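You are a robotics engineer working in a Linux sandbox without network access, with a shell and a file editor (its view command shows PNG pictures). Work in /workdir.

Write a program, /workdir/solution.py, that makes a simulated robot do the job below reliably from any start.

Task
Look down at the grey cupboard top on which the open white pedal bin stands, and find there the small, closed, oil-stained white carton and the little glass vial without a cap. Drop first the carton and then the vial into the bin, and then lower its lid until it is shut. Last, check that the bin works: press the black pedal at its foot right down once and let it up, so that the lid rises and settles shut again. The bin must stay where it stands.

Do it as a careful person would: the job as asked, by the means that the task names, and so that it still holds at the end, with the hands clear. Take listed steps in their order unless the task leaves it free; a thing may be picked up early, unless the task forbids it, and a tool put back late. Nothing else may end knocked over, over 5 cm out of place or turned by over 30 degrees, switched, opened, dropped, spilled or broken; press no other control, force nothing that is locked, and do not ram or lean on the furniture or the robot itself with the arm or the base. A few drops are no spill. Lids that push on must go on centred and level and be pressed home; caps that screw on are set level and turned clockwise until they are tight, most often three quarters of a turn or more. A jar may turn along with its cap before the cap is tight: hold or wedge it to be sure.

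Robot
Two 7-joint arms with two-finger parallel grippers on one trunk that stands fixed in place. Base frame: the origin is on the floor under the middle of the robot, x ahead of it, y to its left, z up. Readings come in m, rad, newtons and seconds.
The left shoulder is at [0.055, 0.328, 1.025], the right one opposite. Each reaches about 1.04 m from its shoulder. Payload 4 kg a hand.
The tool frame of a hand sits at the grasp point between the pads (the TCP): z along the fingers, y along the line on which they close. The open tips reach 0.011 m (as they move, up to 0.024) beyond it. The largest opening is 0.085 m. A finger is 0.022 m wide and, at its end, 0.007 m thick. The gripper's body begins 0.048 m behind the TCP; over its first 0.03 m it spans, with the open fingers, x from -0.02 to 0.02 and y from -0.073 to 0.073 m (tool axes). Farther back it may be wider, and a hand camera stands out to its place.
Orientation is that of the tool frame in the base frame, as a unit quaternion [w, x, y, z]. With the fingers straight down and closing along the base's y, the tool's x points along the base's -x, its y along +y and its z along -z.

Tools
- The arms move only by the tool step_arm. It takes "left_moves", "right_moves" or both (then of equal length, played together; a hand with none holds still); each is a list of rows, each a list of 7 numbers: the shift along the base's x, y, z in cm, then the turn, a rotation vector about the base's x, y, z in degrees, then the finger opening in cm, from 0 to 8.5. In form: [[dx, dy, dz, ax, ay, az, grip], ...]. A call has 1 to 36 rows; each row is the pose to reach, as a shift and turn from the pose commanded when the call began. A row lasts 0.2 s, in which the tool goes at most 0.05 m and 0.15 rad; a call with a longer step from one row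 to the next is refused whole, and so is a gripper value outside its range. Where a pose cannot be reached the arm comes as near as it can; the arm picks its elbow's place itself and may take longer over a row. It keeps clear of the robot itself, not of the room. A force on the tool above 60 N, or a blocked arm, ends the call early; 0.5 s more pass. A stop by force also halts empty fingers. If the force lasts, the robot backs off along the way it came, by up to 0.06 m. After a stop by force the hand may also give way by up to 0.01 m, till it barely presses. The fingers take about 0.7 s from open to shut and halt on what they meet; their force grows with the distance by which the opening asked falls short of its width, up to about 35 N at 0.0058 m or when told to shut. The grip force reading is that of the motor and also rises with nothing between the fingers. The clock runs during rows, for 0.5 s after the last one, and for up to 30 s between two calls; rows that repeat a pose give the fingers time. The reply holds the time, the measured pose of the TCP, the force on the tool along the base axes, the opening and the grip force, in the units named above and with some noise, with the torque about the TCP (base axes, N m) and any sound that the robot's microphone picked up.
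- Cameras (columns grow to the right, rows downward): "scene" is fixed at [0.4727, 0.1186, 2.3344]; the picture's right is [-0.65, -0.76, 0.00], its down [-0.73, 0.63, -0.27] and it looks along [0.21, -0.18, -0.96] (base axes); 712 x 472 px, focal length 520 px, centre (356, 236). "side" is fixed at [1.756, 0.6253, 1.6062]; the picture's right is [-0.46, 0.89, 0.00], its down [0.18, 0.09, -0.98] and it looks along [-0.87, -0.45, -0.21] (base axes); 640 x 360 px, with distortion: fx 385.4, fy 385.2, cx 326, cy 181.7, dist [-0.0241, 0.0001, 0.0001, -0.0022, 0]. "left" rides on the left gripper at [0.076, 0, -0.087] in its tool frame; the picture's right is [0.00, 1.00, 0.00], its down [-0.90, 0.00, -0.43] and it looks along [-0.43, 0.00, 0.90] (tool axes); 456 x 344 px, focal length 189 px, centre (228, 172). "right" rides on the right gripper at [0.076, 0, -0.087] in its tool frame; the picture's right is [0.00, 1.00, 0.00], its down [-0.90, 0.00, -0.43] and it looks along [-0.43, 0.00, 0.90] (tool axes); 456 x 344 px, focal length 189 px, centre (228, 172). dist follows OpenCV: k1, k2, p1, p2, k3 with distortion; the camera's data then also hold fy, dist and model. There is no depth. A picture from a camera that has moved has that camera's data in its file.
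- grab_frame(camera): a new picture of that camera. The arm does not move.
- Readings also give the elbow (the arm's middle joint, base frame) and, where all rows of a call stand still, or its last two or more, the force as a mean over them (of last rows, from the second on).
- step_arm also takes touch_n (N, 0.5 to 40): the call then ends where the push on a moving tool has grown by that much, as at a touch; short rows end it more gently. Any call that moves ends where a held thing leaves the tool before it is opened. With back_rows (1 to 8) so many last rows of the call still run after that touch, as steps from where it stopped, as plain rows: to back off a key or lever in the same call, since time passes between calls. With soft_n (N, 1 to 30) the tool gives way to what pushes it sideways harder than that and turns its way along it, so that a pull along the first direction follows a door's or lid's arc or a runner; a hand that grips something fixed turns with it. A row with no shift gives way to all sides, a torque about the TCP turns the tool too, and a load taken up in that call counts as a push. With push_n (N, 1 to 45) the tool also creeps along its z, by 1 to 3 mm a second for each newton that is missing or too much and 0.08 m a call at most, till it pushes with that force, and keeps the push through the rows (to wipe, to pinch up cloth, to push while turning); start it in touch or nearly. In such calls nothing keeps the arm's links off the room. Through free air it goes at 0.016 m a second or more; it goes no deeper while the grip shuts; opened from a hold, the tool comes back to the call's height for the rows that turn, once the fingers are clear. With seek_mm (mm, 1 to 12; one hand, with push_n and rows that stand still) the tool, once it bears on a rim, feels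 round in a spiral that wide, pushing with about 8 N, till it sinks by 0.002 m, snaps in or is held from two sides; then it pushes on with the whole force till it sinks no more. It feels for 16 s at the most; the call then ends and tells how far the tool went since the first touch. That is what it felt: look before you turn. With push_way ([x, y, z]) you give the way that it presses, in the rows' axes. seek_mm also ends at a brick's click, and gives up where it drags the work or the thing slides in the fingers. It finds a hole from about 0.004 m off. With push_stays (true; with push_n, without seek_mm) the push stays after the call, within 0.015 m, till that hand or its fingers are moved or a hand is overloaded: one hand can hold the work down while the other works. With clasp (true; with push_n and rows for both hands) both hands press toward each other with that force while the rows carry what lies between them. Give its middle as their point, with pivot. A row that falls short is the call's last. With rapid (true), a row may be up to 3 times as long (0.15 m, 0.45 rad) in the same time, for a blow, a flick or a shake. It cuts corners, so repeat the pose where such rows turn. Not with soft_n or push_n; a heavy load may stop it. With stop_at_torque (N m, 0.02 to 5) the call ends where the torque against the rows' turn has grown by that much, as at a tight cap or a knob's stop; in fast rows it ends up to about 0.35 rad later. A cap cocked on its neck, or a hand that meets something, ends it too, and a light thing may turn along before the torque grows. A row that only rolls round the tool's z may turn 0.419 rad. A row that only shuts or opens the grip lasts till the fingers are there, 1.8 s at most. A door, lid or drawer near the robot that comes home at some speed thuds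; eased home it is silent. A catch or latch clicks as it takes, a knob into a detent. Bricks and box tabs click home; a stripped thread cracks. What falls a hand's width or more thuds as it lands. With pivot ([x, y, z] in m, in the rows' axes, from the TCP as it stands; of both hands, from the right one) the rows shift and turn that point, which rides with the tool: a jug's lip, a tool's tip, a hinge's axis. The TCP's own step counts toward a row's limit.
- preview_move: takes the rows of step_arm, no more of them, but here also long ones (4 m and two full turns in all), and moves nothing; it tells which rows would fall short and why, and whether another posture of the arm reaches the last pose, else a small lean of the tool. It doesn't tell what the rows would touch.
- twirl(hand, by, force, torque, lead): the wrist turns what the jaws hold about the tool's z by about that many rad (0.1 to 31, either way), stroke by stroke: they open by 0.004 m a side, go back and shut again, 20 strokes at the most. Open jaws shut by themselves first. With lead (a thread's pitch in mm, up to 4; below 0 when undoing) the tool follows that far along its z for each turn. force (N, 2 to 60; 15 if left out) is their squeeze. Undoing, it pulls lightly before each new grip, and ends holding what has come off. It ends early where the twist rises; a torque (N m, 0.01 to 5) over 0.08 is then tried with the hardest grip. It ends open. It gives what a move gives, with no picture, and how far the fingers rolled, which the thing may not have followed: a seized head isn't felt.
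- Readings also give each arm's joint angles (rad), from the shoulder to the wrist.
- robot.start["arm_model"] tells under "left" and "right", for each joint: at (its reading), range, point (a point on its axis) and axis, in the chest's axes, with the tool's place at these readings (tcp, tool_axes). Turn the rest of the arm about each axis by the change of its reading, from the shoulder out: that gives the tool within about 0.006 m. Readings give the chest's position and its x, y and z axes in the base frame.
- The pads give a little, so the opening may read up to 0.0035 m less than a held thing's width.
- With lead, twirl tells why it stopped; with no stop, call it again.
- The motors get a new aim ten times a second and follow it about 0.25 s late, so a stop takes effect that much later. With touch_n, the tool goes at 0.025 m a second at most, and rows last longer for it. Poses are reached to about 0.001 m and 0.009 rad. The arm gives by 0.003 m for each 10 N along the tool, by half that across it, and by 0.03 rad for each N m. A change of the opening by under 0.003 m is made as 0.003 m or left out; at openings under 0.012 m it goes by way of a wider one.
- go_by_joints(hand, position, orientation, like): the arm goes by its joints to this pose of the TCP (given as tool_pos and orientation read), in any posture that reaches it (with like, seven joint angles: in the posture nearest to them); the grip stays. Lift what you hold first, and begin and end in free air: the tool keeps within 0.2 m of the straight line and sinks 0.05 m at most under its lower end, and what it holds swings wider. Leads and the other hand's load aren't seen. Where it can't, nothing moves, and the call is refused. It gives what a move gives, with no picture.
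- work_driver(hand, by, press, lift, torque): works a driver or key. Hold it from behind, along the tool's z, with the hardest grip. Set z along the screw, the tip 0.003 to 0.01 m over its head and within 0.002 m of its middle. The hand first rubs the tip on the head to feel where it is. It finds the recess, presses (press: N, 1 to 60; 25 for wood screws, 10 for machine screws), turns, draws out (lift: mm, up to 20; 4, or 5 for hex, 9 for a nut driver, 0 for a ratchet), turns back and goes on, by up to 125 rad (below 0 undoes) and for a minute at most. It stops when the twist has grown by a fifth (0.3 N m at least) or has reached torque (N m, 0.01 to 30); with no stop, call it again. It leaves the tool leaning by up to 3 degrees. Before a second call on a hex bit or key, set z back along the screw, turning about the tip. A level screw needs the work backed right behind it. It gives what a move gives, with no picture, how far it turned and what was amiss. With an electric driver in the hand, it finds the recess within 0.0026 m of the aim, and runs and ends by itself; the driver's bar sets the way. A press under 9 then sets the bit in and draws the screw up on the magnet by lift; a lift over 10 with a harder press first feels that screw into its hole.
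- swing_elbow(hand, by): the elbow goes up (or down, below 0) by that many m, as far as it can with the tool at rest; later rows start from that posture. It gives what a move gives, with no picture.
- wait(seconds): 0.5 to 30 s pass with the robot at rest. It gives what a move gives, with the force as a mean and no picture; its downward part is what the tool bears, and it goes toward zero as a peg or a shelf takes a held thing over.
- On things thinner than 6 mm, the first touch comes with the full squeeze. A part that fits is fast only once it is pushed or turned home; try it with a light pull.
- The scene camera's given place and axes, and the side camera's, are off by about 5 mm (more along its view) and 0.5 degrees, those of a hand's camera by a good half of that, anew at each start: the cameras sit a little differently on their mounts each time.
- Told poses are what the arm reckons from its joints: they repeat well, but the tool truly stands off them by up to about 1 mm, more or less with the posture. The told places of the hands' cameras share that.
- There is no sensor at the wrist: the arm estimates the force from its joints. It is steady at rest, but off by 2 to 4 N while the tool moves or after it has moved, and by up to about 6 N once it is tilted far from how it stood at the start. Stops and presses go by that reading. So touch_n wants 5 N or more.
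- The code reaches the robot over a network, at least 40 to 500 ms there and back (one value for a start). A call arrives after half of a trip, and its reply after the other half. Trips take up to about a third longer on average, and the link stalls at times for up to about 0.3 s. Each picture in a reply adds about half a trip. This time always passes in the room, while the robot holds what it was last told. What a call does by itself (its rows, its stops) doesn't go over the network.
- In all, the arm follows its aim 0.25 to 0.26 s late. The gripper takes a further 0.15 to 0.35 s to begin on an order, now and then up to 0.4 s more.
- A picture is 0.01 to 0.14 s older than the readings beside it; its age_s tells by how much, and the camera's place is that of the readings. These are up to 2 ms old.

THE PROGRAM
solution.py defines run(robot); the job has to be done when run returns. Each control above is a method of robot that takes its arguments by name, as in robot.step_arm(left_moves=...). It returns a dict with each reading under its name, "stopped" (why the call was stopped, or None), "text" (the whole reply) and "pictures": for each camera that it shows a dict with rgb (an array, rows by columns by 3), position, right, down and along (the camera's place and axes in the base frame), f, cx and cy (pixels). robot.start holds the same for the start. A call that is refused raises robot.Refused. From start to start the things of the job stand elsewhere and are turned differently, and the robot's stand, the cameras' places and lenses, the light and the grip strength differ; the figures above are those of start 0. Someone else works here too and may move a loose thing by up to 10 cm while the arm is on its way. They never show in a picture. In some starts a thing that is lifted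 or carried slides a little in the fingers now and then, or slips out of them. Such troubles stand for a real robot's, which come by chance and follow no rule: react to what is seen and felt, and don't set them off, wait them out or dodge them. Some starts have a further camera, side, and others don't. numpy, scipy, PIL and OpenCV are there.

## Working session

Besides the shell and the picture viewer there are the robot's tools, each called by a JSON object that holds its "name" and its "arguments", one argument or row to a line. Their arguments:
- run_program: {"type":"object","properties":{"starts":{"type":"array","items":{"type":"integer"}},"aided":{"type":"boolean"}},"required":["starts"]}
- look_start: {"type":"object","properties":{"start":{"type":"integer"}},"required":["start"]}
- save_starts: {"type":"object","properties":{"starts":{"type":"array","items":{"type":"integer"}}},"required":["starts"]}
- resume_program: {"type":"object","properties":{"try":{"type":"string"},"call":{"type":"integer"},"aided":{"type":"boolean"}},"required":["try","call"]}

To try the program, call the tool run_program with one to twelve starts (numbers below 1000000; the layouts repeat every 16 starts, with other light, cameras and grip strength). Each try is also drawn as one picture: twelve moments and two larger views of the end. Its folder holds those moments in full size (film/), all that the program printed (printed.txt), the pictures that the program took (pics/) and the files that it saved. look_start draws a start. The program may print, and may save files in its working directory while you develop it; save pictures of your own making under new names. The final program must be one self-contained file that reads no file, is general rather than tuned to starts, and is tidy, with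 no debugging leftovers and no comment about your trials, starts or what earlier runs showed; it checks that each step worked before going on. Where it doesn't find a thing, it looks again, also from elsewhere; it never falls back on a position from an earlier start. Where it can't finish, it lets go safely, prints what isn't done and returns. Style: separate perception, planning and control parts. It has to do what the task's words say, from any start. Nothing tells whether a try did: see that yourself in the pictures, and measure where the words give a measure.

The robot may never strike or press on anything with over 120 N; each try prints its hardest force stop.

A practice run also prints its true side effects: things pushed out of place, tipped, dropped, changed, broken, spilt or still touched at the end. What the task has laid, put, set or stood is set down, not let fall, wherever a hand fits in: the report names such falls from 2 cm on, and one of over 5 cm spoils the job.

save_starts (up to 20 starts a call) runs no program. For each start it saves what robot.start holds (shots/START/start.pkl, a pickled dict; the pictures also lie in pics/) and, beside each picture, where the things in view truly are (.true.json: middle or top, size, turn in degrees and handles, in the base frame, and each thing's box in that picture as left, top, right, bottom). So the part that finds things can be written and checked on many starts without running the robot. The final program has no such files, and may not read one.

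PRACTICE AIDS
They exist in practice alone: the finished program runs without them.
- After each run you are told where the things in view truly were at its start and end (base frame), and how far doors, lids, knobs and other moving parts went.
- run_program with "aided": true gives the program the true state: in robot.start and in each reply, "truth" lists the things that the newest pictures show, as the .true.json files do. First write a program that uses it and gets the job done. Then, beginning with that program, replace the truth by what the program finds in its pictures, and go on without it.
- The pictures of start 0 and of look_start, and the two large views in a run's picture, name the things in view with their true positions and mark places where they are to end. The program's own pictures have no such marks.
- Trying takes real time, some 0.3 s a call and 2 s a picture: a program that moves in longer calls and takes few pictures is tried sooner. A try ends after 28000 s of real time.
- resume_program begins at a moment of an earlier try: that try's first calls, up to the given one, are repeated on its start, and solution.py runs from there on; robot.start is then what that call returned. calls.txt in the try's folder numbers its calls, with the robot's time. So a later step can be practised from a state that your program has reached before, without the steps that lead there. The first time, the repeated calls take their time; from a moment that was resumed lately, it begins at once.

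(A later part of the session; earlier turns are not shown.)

{"name": "run_program", "arguments": {
  "starts": [48,49,50,51,52,53,54,55],
  "aided": true
}}

```text
start 48: the program ran to its end; ended at 228 s after 103 calls; force stops 0; side effects: none; picture: runs/016_start48/film.png
truly, at the start (base frame, m): oil-stained carton middle [0.62, 0.297, 0.88], turned 140.0 degrees; bin top [0.692, -0.02, 0.884], turned -135.0 degrees; capless vial middle [0.65, -0.382, 0.877], turned 141.0 degrees; pedal bin lid middle [0.797, -0.125, 1.334], turned to 94.0 degrees (shut 0.0, open 94.0); pedal middle [0.586, 0.086, 0.899], turned to -0.0 degrees (shut 0.0, open 6.0); carton lid middle [0.62, 0.297, 0.902], turned to -0.0 degrees (shut 0.0, open 165.0)
truly, at the end (base frame, m): oil-stained carton middle [0.736, -0.05, 0.904], turned 55.0 degrees; bin top [0.692, -0.02, 0.884], turned -135.0 degrees; capless vial middle [0.752, -0.14, 0.867], turned -52.0 degrees; pedal bin lid middle [0.797, -0.125, 1.334], turned to 94.0 degrees (shut 0.0, open 94.0); pedal middle [0.586, 0.086, 0.899], turned to -0.0 degrees (shut 0.0, open 6.0); carton lid middle [0.736, -0.05, 0.926], turned to -0.0 degrees (shut 0.0, open 165.0); pedal bin middle [0.692, -0.02, 1.032], turned -135.0 degrees; box of nitrile gloves middle [0.852, -0.25, 0.893], turned -90.0 degrees; roll of bin bags middle [0.881, 0.05, 0.886], turned -86.0 degrees
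truly, parts that move: pedal bin lid turns from 0 (shut) to 94 (open) degrees: 94 at the start, 94 to 94 on the way, 94 at the end; pedal turns from 0 (shut) to 6 (open) degrees: -0 at the start, -0 to -0 on the way, -0 at the end; carton lid turns from 0 (shut) to 165 (open) degrees: -0 at the start, -0 to -0 on the way, -0 at the end; front dust flap turns from 0 (shut) to 150 (open) degrees: -0 at the start, -0 to -0 on the way, -0 at the end; sample box lid turns from 0 (shut) to 115 (open) degrees: -0 at the start, -0 to -0 on the way, -0 at the end
bin 0.693 -0.021 0.859 134.8; #28 carton 0.623 0.297 51 0.73(6); #31 c l 1.4; grip 0.80 0.76  10.6N; DROP 0.01; [45 thud] [([0.62, 0.295, 0.88], 139.0, 0)]; #52 carton 0.623 0.296 50 0.76(2); #55 c l 1.4; grip 0.71 0.81  10.8N; [72 thud] #83 vial 0.653 -0.380 0 0.75(6); #86 v r 1.8; grip 0.85 0.79  19.7N; DROP 0.72; [94 thud] [([0.752, -0.14, 0.867], -52.0, 92)]; #103 vial 0.752 -0.135 33 ALT 0.50(3); TROUBLE there is no free way to the vial;

start 49: the program ran to its end; ended at 289 s after 137 calls; force stops 0; side effects: none; picture: runs/016_start49/film.png
truly, at the start (base frame, m): oil-stained carton middle [0.606, -0.112, 0.88], turned 74.0 degrees; capless vial middle [0.619, -0.713, 0.877], turned -113.0 degrees; pedal bin lid middle [0.785, -0.465, 1.334], turned to 94.0 degrees (shut 0.0, open 94.0); pedal middle [0.574, -0.254, 0.899], turned to -0.0 degrees (shut 0.0, open 6.0); pedal bin middle [0.68, -0.36, 1.032], turned -135.0 degrees; carton lid middle [0.606, -0.112, 0.902], turned to -0.0 degrees (shut 0.0, open 165.0)
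truly, at the end (base frame, m): oil-stained carton middle [0.723, -0.357, 0.904], turned 73.0 degrees; bin top [0.68, -0.36, 0.884], turned -135.0 degrees; capless vial middle [0.667, -0.346, 0.934], turned -101.0 degrees; pedal bin lid middle [0.785, -0.465, 1.334], turned to 94.0 degrees (shut 0.0, open 94.0); pedal middle [0.574, -0.254, 0.899], turned to -0.0 degrees (shut 0.0, open 6.0); pedal bin middle [0.68, -0.36, 1.032], turned -135.0 degrees; carton lid middle [0.723, -0.357, 0.926], turned to -0.0 degrees (shut 0.0, open 165.0)
truly, parts that move: pedal bin lid turns from 0 (shut) to 94 (open) degrees: 94 at the start, 94 to 94 on the way, 94 at the end; pedal turns from 0 (shut) to 6 (open) degrees: -0 at the start, -0 to -0 on the way, -0 at the end; carton lid turns from 0 (shut) to 165 (open) degrees: -0 at the start, -0 to -0 on the way, -0 at the end; sample box lid turns from 0 (shut) to 115 (open) degrees: -0 at the start, -0 to -0 on the way, -0 at the end
bin 0.684 -0.360 0.860 133.7; #32 carton 0.608 -0.111 165 0.86(6); #40 c r 0.7; grip 0.76 0.81  4.1N; DROP 0.38; [53 thud] [([0.616, -0.129, 0.88], 60.0, 0)]; #60 carton 0.617 -0.127 151 0.83(2); #63 c r 0.7; grip 0.82 0.81  4.1N; [79 thud] #88 vial 0.620 -0.713 0 0.74(6); #91 v r 1.0; grip 0.78 0.81  20.8N; DROP 1.00; [99 thud] [([0.671, -0.587, 0.867], -85.0, 92)]; #108 vial 0.667 -0.584 0 0.67(3); #111 v r 1.2; NOGRIP 0.67 0.65  0.0N; #118 vial 0.666 -0.582 0 0.66(2); #121 v r 1.2; grip 0.66 0.65  20.5N; [132 thud] unseen;

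start 50: the program ran to its end; ended at 416 s after 176 calls; force stops 0; side effects: none; picture: runs/016_start50/film.png
truly, at the start (base frame, m): oil-stained carton middle [0.585, 0.474, 0.88], turned 59.0 degrees; bin top [0.635, 0.08, 0.884], turned -135.0 degrees; capless vial middle [0.595, -0.211, 0.877], turned -83.0 degrees; pedal bin lid middle [0.74, -0.025, 1.334], turned to 94.0 degrees (shut 0.0, open 94.0); pedal middle [0.529, 0.186, 0.899], turned to -0.0 degrees (shut 0.0, open 6.0); carton lid middle [0.585, 0.474, 0.902], turned to -0.0 degrees (shut 0.0, open 165.0); pedal bin middle [0.635, 0.08, 1.032], turned -135.0 degrees
truly, at the end (base frame, m): oil-stained carton middle [0.689, 0.111, 0.904], turned 57.0 degrees; bin top [0.635, 0.08, 0.884], turned -135.0 degrees; capless vial middle [0.52, -0.127, 0.867], turned -134.0 degrees; pedal bin lid middle [0.74, -0.025, 1.334], turned to 94.0 degrees (shut 0.0, open 94.0); pedal middle [0.529, 0.186, 0.899], turned to -0.0 degrees (shut 0.0, open 6.0); pedal bin middle [0.635, 0.08, 1.032], turned -135.0 degrees; carton lid middle [0.689, 0.111, 0.926], turned to -0.0 degrees (shut 0.0, open 165.0); spray bottle trigger middle [0.52, -0.828, 1.045], turned to -0.0 degrees (shut 0.0, open 20.0)
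truly, parts that move: pedal bin lid turns from 0 (shut) to 94 (open) degrees: 94 at the start, 94 to 94 on the way, 94 at the end; pedal turns from 0 (shut) to 6 (open) degrees: -0 at the start, -0 to -0 on the way, -0 at the end; carton lid turns from 0 (shut) to 165 (open) degrees: -0 at the start, -0 to 1.5 on the way, -0 at the end; spray bottle trigger turns from 0 (shut) to 20 (open) degrees: -0 at the start, -0 to -0 on the way, -0 at the end; sample box lid turns from 0 (shut) to 115 (open) degrees: -0 at the start, -0 to -0 on the way, -0 at the end
bin 0.635 0.080 0.860 134.5; #30 carton 0.585 0.474 149 0.74(6); #33 c l 1.0; grip 0.61 0.72  7.3N; DROP 1.22; [46 thud] [([0.649, 0.358, 0.879], -147.0, 90)]; #55 carton 0.648 0.355 135 0.65(3); #58 c l 0.7; grip 0.46 0.60  8.1N; [72 thud] #81 vial 0.597 -0.213 0 0.79(6); #84 v l 1.8; grip 0.81 0.82  30.8N; DROP 0.86; [92 thud] [([0.52, -0.127, 0.867], -134.0, 92)]; #168 vial None 0.17(17); unseen; TROUBLE the vial was not found;

start 51: the program ran to its end; ended at 582 s after 212 calls; force stops 0; side effects: none; picture: runs/016_start51/film.png
truly, at the start (base frame, m): oil-stained carton middle [0.609, 0.379, 0.88], turned 143.0 degrees; bin top [0.68, -0.076, 0.884], turned -135.0 degrees; capless vial middle [0.664, -0.311, 0.877], turned -65.0 degrees; pedal bin lid middle [0.785, -0.181, 1.334], turned to 94.0 degrees (shut 0.0, open 94.0); pedal middle [0.574, 0.03, 0.899], turned to -0.0 degrees (shut 0.0, open 6.0); carton lid middle [0.609, 0.379, 0.902], turned to -0.0 degrees (shut 0.0, open 165.0); pedal bin middle [0.68, -0.076, 1.032], turned -135.0 degrees
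truly, at the end (base frame, m): oil-stained carton middle [0.731, 0.239, 0.88], turned 84.0 degrees; bin top [0.68, -0.076, 0.884], turned -135.0 degrees; capless vial middle [0.749, -0.22, 0.867], turned -127.0 degrees; pedal bin lid middle [0.785, -0.181, 1.334], turned to 94.0 degrees (shut 0.0, open 94.0); pedal middle [0.574, 0.03, 0.899], turned to -0.0 degrees (shut 0.0, open 6.0); pedal bin middle [0.68, -0.076, 1.032], turned -135.0 degrees
truly, parts that move: pedal bin lid turns from 0 (shut) to 94 (open) degrees: 94 at the start, 94 to 94 on the way, 94 at the end; pedal turns from 0 (shut) to 6 (open) degrees: -0 at the start, -0 to -0 on the way, -0 at the end; carton lid turns from 0 (shut) to 165 (open) degrees: -0 at the start, -0 to -0 on the way, -0 at the end; sample box lid turns from 0 (shut) to 115 (open) degrees: -0 at the start, -0 to -0 on the way, -0 at the end; spray bottle trigger turns from 0 (shut) to 20 (open) degrees: -0 at the start, -0 to -0 on the way, -0 at the end; rear dust flap turns from 0 (shut) to 150 (open) degrees: -0 at the start, -0 to -0 on the way, -0 at the end
bin 0.679 -0.078 0.862 134.2; #30 carton 0.609 0.378 53 0.79(6); #33 c l 1.4; grip 0.72 0.79  3.1N; DROP 0.52; [46 thud] [([0.731, 0.239, 0.88], 84.0, 0)]; #113 carton None 0.54(19); unseen; TROUBLE the carton was not found; #121 vial 0.666 -0.311 0 0.76(6); #124 v r 1.8; grip 0.81 0.75  20.7N; DROP 0.57; [132 thud] [([0.749, -0.22, 0.867], -127.0, 92)]; #205 vial None 0.17(17); unseen; TROUBLE the vial was not found;

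start 52: the program ran to its end; ended at 395 s after 170 calls; force stops 0; side effects: none; picture: runs/016_start52/film.png
truly, at the start (base frame, m): oil-stained carton middle [0.626, 0.443, 0.88], turned 84.0 degrees; capless vial middle [0.643, -0.25, 0.877], turned 169.0 degrees; pedal bin lid middle [0.785, -0.119, 1.334], turned to 94.0 degrees (shut 0.0, open 94.0); pedal middle [0.574, 0.092, 0.899], turned to -0.0 degrees (shut 0.0, open 6.0); carton lid middle [0.626, 0.443, 0.902], turned to -0.0 degrees (shut 0.0, open 165.0)
truly, at the end (base frame, m): oil-stained carton middle [0.732, -0.024, 0.904], turned 69.0 degrees; bin top [0.68, -0.014, 0.884], turned -135.0 degrees; capless vial middle [0.75, -0.237, 0.877], turned 171.0 degrees; pedal bin lid middle [0.785, -0.119, 1.334], turned to 94.0 degrees (shut 0.0, open 94.0); pedal middle [0.574, 0.092, 0.899], turned to -0.0 degrees (shut 0.0, open 6.0); pedal bin middle [0.68, -0.014, 1.032], turned -135.0 degrees; carton lid middle [0.732, -0.024, 0.926], turned to -0.0 degrees (shut 0.0, open 165.0); spray bottle trigger middle [0.42, -0.828, 1.045], turned to -0.0 degrees (shut 0.0, open 20.0)
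truly, parts that move: pedal bin lid turns from 0 (shut) to 94 (open) degrees: 94 at the start, 94 to 94 on the way, 94 at the end; pedal turns from 0 (shut) to 6 (open) degrees: -0 at the start, -0 to -0 on the way, -0 at the end; carton lid turns from 0 (shut) to 165 (open) degrees: -0 at the start, -0 to -0 on the way, -0 at the end; spray bottle trigger turns from 0 (shut) to 20 (open) degrees: -0 at the start, -0 to -0 on the way, -0 at the end; sample box lid turns from 0 (shut) to 115 (open) degrees: -0 at the start, -0 to -0 on the way, -0 at the end
bin 0.680 -0.015 0.860 134.4; #28 carton 0.627 0.443 174 0.79(6); #31 c l 1.4; grip 0.73 0.85  9.3N; DROP 0.31; [44 thud] [([0.639, 0.357, 0.88], 95.0, 0)]; #53 carton 0.640 0.357 5 0.58(3); #56 c l 1.3; grip 0.44 0.78  7.6N; [72 thud] #83 vial 0.646 -0.249 0 0.71(6); #86 v r 1.6; grip 0.82 0.61  31.0N; DROP 1.04; [94 thud] [([0.75, -0.237, 0.877], 171.0, 0)]; #163 vial None -(18); unseen; TROUBLE the vial was not found;

start 53: the program ran to its end; ended at 333 s after 143 calls; force stops 0; side effects: none; picture: runs/016_start53/film.png
truly, at the start (base frame, m): oil-stained carton middle [0.557, 0.076, 0.88], turned 53.0 degrees; capless vial middle [0.636, -0.513, 0.877], turned -129.0 degrees; pedal bin lid middle [0.812, -0.253, 1.334], turned to 94.0 degrees (shut 0.0, open 94.0); pedal middle [0.52, -0.191, 0.899], turned to -0.0 degrees (shut 0.0, open 6.0); pedal bin middle [0.667, -0.222, 1.032], turned -102.0 degrees; carton lid middle [0.557, 0.076, 0.902], turned to -0.0 degrees (shut 0.0, open 165.0)
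truly, at the end (base frame, m): oil-stained carton middle [0.683, -0.159, 0.903], turned -52.0 degrees; bin top [0.667, -0.222, 0.884], turned -102.0 degrees; capless vial middle [0.684, -0.198, 0.891], turned -140.0 degrees; pedal bin lid middle [0.812, -0.253, 1.334], turned to 94.0 degrees (shut 0.0, open 94.0); pedal middle [0.52, -0.191, 0.899], turned to -0.0 degrees (shut 0.0, open 6.0); pedal bin middle [0.667, -0.222, 1.032], turned -102.0 degrees; carton lid middle [0.685, -0.181, 0.903], turned to 0.0 degrees (shut 0.0, open 165.0)
truly, parts that move: pedal bin lid turns from 0 (shut) to 94 (open) degrees: 94 at the start, 94 to 94 on the way, 94 at the end; pedal turns from 0 (shut) to 6 (open) degrees: -0 at the start, -0 to -0 on the way, -0 at the end; carton lid turns from 0 (shut) to 165 (open) degrees: -0 at the start, -0 to -0 on the way, 0 at the end; sample box lid turns from 0 (shut) to 115 (open) degrees: -0 at the start, -0 to -0 on the way, -0 at the end
bin 0.667 -0.221 0.860 168.5; #31 carton 0.559 0.077 143 0.83(6); #39 c r 1.2; grip 0.85 0.87  4.8N; DROP 0.98; [52 thud] [([0.653, -0.04, 0.882], -97.0, 180)]; #65 carton 0.655 -0.040 172 0.75(3); #71 c r 3.9; grip 0.83 0.70  5.3N; [87 thud] #96 vial 0.637 -0.513 0 0.78(6); #99 v r 0.6; grip 0.82 0.67  30.7N; DROP 0.35; [107 thud] [([0.714, -0.556, 0.867], -137.0, 92)]; #116 vial 0.717 -0.562 0 0.67(3); #119 v r 1.1; NOGRIP 0.61  0.0N; #124 vial 0.717 -0.562 0 0.66(2); #127 v r 1.1; grip 0.65 0.54  31.2N; [138 thud] unseen;

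start 54: the program ran to its end; ended at 413 s after 170 calls; force stops 0; side effects: capless vial on the floor; capless vial was dropped, not set down; picture: runs/016_start54/film.png
truly, at the start (base frame, m): oil-stained carton middle [0.615, 0.203, 0.88], turned -148.0 degrees; bin top [0.68, -0.096, 0.884], turned -135.0 degrees; capless vial middle [0.595, -0.368, 0.877], turned 170.0 degrees; pedal bin lid middle [0.785, -0.201, 1.334], turned to 94.0 degrees (shut 0.0, open 94.0); pedal middle [0.574, 0.01, 0.899], turned to -0.0 degrees (shut 0.0, open 6.0); carton lid middle [0.615, 0.203, 0.902], turned to -0.0 degrees (shut 0.0, open 165.0); pedal bin middle [0.68, -0.096, 1.032], turned -135.0 degrees
truly, at the end (base frame, m): oil-stained carton middle [0.723, -0.122, 0.904], turned -125.0 degrees; bin top [0.68, -0.096, 0.884], turned -135.0 degrees; pedal bin lid middle [0.785, -0.201, 1.334], turned to 94.0 degrees (shut 0.0, open 94.0); pedal middle [0.574, 0.01, 0.899], turned to -0.0 degrees (shut 0.0, open 6.0); pedal bin middle [0.68, -0.096, 1.032], turned -135.0 degrees; carton lid middle [0.723, -0.122, 0.926], turned to -0.0 degrees (shut 0.0, open 165.0)
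truly, parts that move: pedal bin lid turns from 0 (shut) to 94 (open) degrees: 94 at the start, 94 to 94 on the way, 94 at the end; pedal turns from 0 (shut) to 6 (open) degrees: -0 at the start, -0 to -0 on the way, -0 at the end; carton lid turns from 0 (shut) to 165 (open) degrees: -0 at the start, -0 to -0 on the way, -0 at the end; spray bottle trigger turns from 0 (shut) to 20 (open) degrees: -0 at the start, -0 to -0 on the way, -0 at the end; rear dust flap turns from 0 (shut) to 150 (open) degrees: -0 at the start, -0 to -0 on the way, -0 at the end; sample box lid turns from 0 (shut) to 115 (open) degrees: -0 at the start, -0 to -0 on the way, -0 at the end
bin 0.681 -0.096 0.859 134.3; #29 carton 0.618 0.202 122 0.77(6); #32 c l 1.4; grip 0.82 0.78  4.5N; DROP 0.26; [45 thud] [([0.632, 0.177, 0.88], -154.0, 0)]; #52 carton 0.635 0.177 116 0.71(2); #55 c l 1.4; grip 0.67 0.80  5.2N; [71 thud] #80 vial 0.596 -0.370 0 0.79(6); #87 v r 1.1; grip 0.80 0.78  26.7N; DROP 0.09; [95 thud, thud, thud, thud] [([0.894, -0.535, 0.007], 81.0, 92)]; #165 vial None 0.22(17); unseen; TROUBLE the vial was not found;

start 55: the program ran to its end; ended at 418 s after 178 calls; force stops 0; side effects: none; picture: runs/016_start55/film.png
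truly, at the start (base frame, m): oil-stained carton middle [0.628, 0.34, 0.88], turned -120.0 degrees; bin top [0.654, 0.08, 0.884], turned -135.0 degrees; capless vial middle [0.636, -0.135, 0.877], turned 71.0 degrees; pedal bin lid middle [0.759, -0.025, 1.334], turned to 94.0 degrees (shut 0.0, open 94.0); pedal middle [0.548, 0.186, 0.899], turned to -0.0 degrees (shut 0.0, open 6.0); carton lid middle [0.628, 0.34, 0.902], turned to -0.0 degrees (shut 0.0, open 165.0); pedal bin middle [0.654, 0.08, 1.032], turned -135.0 degrees
truly, at the end (base frame, m): oil-stained carton middle [0.687, 0.061, 0.904], turned -101.0 degrees; bin top [0.654, 0.08, 0.884], turned -135.0 degrees; capless vial middle [0.719, -0.077, 0.867], turned 88.0 degrees; pedal bin lid middle [0.759, -0.025, 1.334], turned to 94.0 degrees (shut 0.0, open 94.0); pedal middle [0.548, 0.186, 0.899], turned to -0.0 degrees (shut 0.0, open 6.0); pedal bin middle [0.654, 0.08, 1.032], turned -135.0 degrees; carton lid middle [0.687, 0.061, 0.926], turned to -0.0 degrees (shut 0.0, open 165.0); spray bottle trigger middle [0.52, -0.828, 1.045], turned to -0.0 degrees (shut 0.0, open 20.0)
truly, parts that move: pedal bin lid turns from 0 (shut) to 94 (open) degrees: 94 at the start, 94 to 94 on the way, 94 at the end; pedal turns from 0 (shut) to 6 (open) degrees: -0 at the start, -0 to -0 on the way, -0 at the end; carton lid turns from 0 (shut) to 165 (open) degrees: -0 at the start, -0 to -0 on the way, -0 at the end; spray bottle trigger turns from 0 (shut) to 20 (open) degrees: -0 at the start, -0 to -0 on the way, -0 at the end; rear dust flap turns from 0 (shut) to 150 (open) degrees: -0 at the start, -0 to -0 on the way, -0 at the end; sample box lid turns from 0 (shut) to 115 (open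) degrees: -0 at the start, -0 to -0 on the way, -0 at the end
bin 0.653 0.080 0.861 135.2; #30 carton 0.628 0.338 150 0.84(6); #33 c l 1.0; grip 0.79 0.79  4.7N; DROP 0.88; [45 row 8 (left hand): the held thing left the tool;  thud] [([0.628, 0.335, 0.88], -121.0, 0)]; #53 carton 0.630 0.334 149 0.73(2); #56 c l 0.7; grip 0.71 0.80  5.0N; [72 thud] #83 vial 0.635 -0.135 0 0.66(6); #86 v r 2.0; grip 0.85 0.78  31.2N; DROP 1.17; [94 thud] [([0.719, -0.077, 0.867], 88.0, 92)]; #170 vial None 0.10(17); unseen; TROUBLE the vial was not found;
```

```bash
cd /workdir && ls && cat build.sh && wc -l parts/*.py && cat parts/0_head.py
```

```text
__pycache__
build.sh
c.txt
dev.py
drop.py
g1.py
geo.pkl
geo.py
lib.py
lidchk.py
log.pkl
logs.py
m1.txt
m2.txt
mock0.py
mont.py
mont2.py
o1.txt
parts
pics
rec_carton.pkl
rec_vial.pkl
replay.py
rp.py
runs
sheet.py
shim.py
shots
sol_aided_v1.py
solution.py
start0
t1.py
t10.py
t11.py
t12.py
t13.py
t2.py
t3.py
t4.py
t5.py
t6.py
t7.py
t8.py
t9.py
tail.py
tr.py
v
vial.txt
z.py
#!/bin/sh
cd /workdir; cat parts/0_head.py parts/1_perception.py parts/2_planning.py parts/3_control.py parts/4_job.py > solution.py
for f in "$@"; do cat $f >> solution.py; done
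python3 -m py_compile solution.py && wc -l solution.py
  181 parts/0_head.py
  447 parts/1_perception.py
  419 parts/2_planning.py
  134 parts/3_control.py
  296 parts/4_job.py
 1477 total
"""Drop a carton and a vial into a pedal bin, lower its lid and try its pedal.

Parts: geometry, perception (pictures to places), planning (places to paths),
control (paths to robot calls) and the job itself. Metres and radians throughout.
"""
from contextlib import suppress
from dataclasses import dataclass, replace
from itertools import product

import cv2
import numpy as np
from scipy import ndimage
from scipy.spatial.transform import Rotation

HANDS = ("left", "right")
UP = np.array([0.0, 0.0, 1.0])
DEG = np.pi / 180

# Sizes of the things of the job.
CUPBOARD_SIZE = (0.955, 0.555, 0.86)        # the height is measured again together with the bin
BIN_RADIUS = 0.125
BIN_INNER_RADIUS = 0.11
BIN_HEIGHT = 0.345
HINGE_HEIGHT = 0.349
LID_OPEN = 94 * DEG
LID_DOME = 0.03
TAB_LENGTH, TAB_WIDTH = 0.024, 0.08
PEDAL_NEAR, PEDAL_FAR, PEDAL_WIDTH = 0.128, 0.176, 0.09
PEDAL_HEIGHT, PEDAL_TRAVEL = 0.044, 0.028
CARTON_SIZE, UPENDED_CARTON_SIZE = (0.118, 0.038, 0.041), (0.041, 0.038, 0.118)
VIAL_SIZE, LYING_VIAL_SIZE = (0.016, 0.016, 0.034), (0.034, 0.016, 0.016)
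VIAL_TOP_RADIUS = 0.0068

# Sizes of the robot.
FINGER_WIDTH, FINGER_THICKNESS = 0.022, 0.007
FULL_OPENING = 0.085
CAMERA_IN_TOOL = np.array([0.076, 0.0, -0.087])
HEAD = np.array([-0.03, 0.0, 1.56])


class Trouble(Exception):
    """A step could not be done."""


# ---------------------------------------------------------------- geometry

def unit(v):
    v = np.asarray(v, float)
    return v / np.linalg.norm(v, axis=-1, keepdims=True)


def level(azimuth):
    """Horizontal unit vector(s) at this azimuth."""
    return np.stack([np.cos(azimuth), np.sin(azimuth), np.zeros_like(azimuth, float)], -1)


def azimuth_of(v):
    return np.arctan2(v[..., 1], v[..., 0])


def wrapped(angle, period=2 * np.pi):
    return (angle + period / 2) % period - period / 2


def turned(rotvec):
    return Rotation.from_rotvec(rotvec).as_matrix()


def turn_between(a, b):
    """Rotation vector(s), in base axes, from orientation a to b."""
    return Rotation.from_matrix(b @ np.swapaxes(a, -1, -2)).as_rotvec()


def tool_frame(pointing, closing):
    """Tool orientation with its z along pointing and its y as near to closing as can be."""
    z = unit(pointing)
    x = unit(np.cross(closing, z))
    return np.column_stack([x, np.cross(z, x), z])


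def leaning(azimuth, tilt, flip):
    """Tool tilted from straight down toward an azimuth, closing level; flip is 1 or -1."""
    pointing = np.sin(tilt) * level(azimuth) - np.cos(tilt) * UP
    return tool_frame(pointing, flip * level(azimuth + np.pi / 2))


@dataclass(frozen=True)
class Bin:
    foot: np.ndarray        # middle of its underside, on the cupboard top
    heading: float          # azimuth from there toward the pedal
    lid: float = LID_OPEN

    @property
    def pose(self):
        return np.append(self.foot, self.heading)

    @property
    def front(self):
        return level(self.heading)

    @property
    def across(self):
        return level(self.heading + np.pi / 2)

    @property
    def mouth(self):
        return self.foot + BIN_HEIGHT * UP

    @property
    def pedal(self):
        return self.foot + (PEDAL_NEAR + PEDAL_FAR) / 2 * self.front + PEDAL_HEIGHT * UP

    def lid_frame(self, angle=None):
        """Middle of the lid's underside, the way from there to its tab, and its normal."""
        angle = self.lid if angle is None else angle
        outward = np.cos(angle) * self.front + np.sin(angle) * UP
        normal = np.cos(angle) * UP - np.sin(angle) * self.front
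        hinge = self.foot - BIN_RADIUS * self.front + HINGE_HEIGHT * UP
        return hinge + BIN_RADIUS * outward, outward, normal

    def wall_distance(self, points):
        d = points - self.mouth
        radial = np.hypot(d[..., 0], d[..., 1])
        beside = np.maximum(radial - BIN_RADIUS, BIN_INNER_RADIUS - radial)
        return np.hypot(np.maximum(beside, 0), np.maximum(d[..., 2], 0))

    def lid_distance(self, points):
        middle, outward, normal = self.lid_frame()
        d = points - middle
        along, side, above = d @ outward, d @ self.across, d @ normal
        radial = np.hypot(along, side)
        thickness = LID_DOME * (1 - 0.5 * np.minimum(radial / BIN_RADIUS, 1) ** 2)
        disc = np.hypot(np.maximum(radial - BIN_RADIUS, 0),
                        np.maximum(np.maximum(above - thickness, -above), 0))
        tab = np.hypot(np.maximum(np.abs(along - BIN_RADIUS) - TAB_LENGTH, 0),
                       np.hypot(np.maximum(np.abs(side) - TAB_WIDTH / 2, 0), above))
        return np.minimum(disc, tab)

    def pedal_distance(self, points):
        d = points - self.pedal
        outside = np.stack([np.abs(d @ self.front) - (PEDAL_FAR - PEDAL_NEAR) / 2,
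                            np.abs(d @ self.across) - PEDAL_WIDTH / 2, d[..., 2]], -1)
        return np.linalg.norm(np.maximum(outside, 0), axis=-1)

    def hides(self, eye, points):
        """Whether the bin or its lid stands between the eye and each of the points."""
        ray = points - eye
        flat, offset = ray[..., :2], self.foot[:2] - eye[:2]
        square = np.maximum((flat ** 2).sum(-1), 1e-12)
        nearest = flat @ offset / square
        half = np.sqrt(np.maximum(nearest ** 2 - (offset @ offset - (BIN_RADIUS + 0.005) ** 2) / square, 0))
        leaves = np.minimum(nearest + half, 1)
        body = (half > 0) & (nearest - half < 1) & (leaves > 0) \
            & (eye[2] + leaves * ray[..., 2] < self.mouth[2] + 0.005)
        middle, _, normal = self.lid_frame()
        shares = (middle - eye) @ normal / (ray @ normal + 1e-9), ray @ (middle - eye) / (ray ** 2).sum(-1)
        return body | (self.lid_distance(eye + np.clip(shares, 0, 1)[..., None] * ray) < 0.018).any(0)


@dataclass(frozen=True)
class Thing:
    name: str
    foot: np.ndarray        # middle of where it rests
    yaw: float              # azimuth of its length
    size: tuple             # length, width and height as it rests

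    @property
    def middle(self):
        return self.foot + self.size[2] / 2 * UP

    @property
    def round(self):
        return self.size[0] == self.size[1]

    def distance(self, points):
        """Horizontal distance of points from its footprint."""
        d = points - self.foot
        along = np.abs(d @ level(self.yaw)) - self.size[0] / 2
        side = np.abs(d @ level(self.yaw + np.pi / 2)) - self.size[1] / 2
        return np.hypot(np.maximum(along, 0), np.maximum(side, 0))
```

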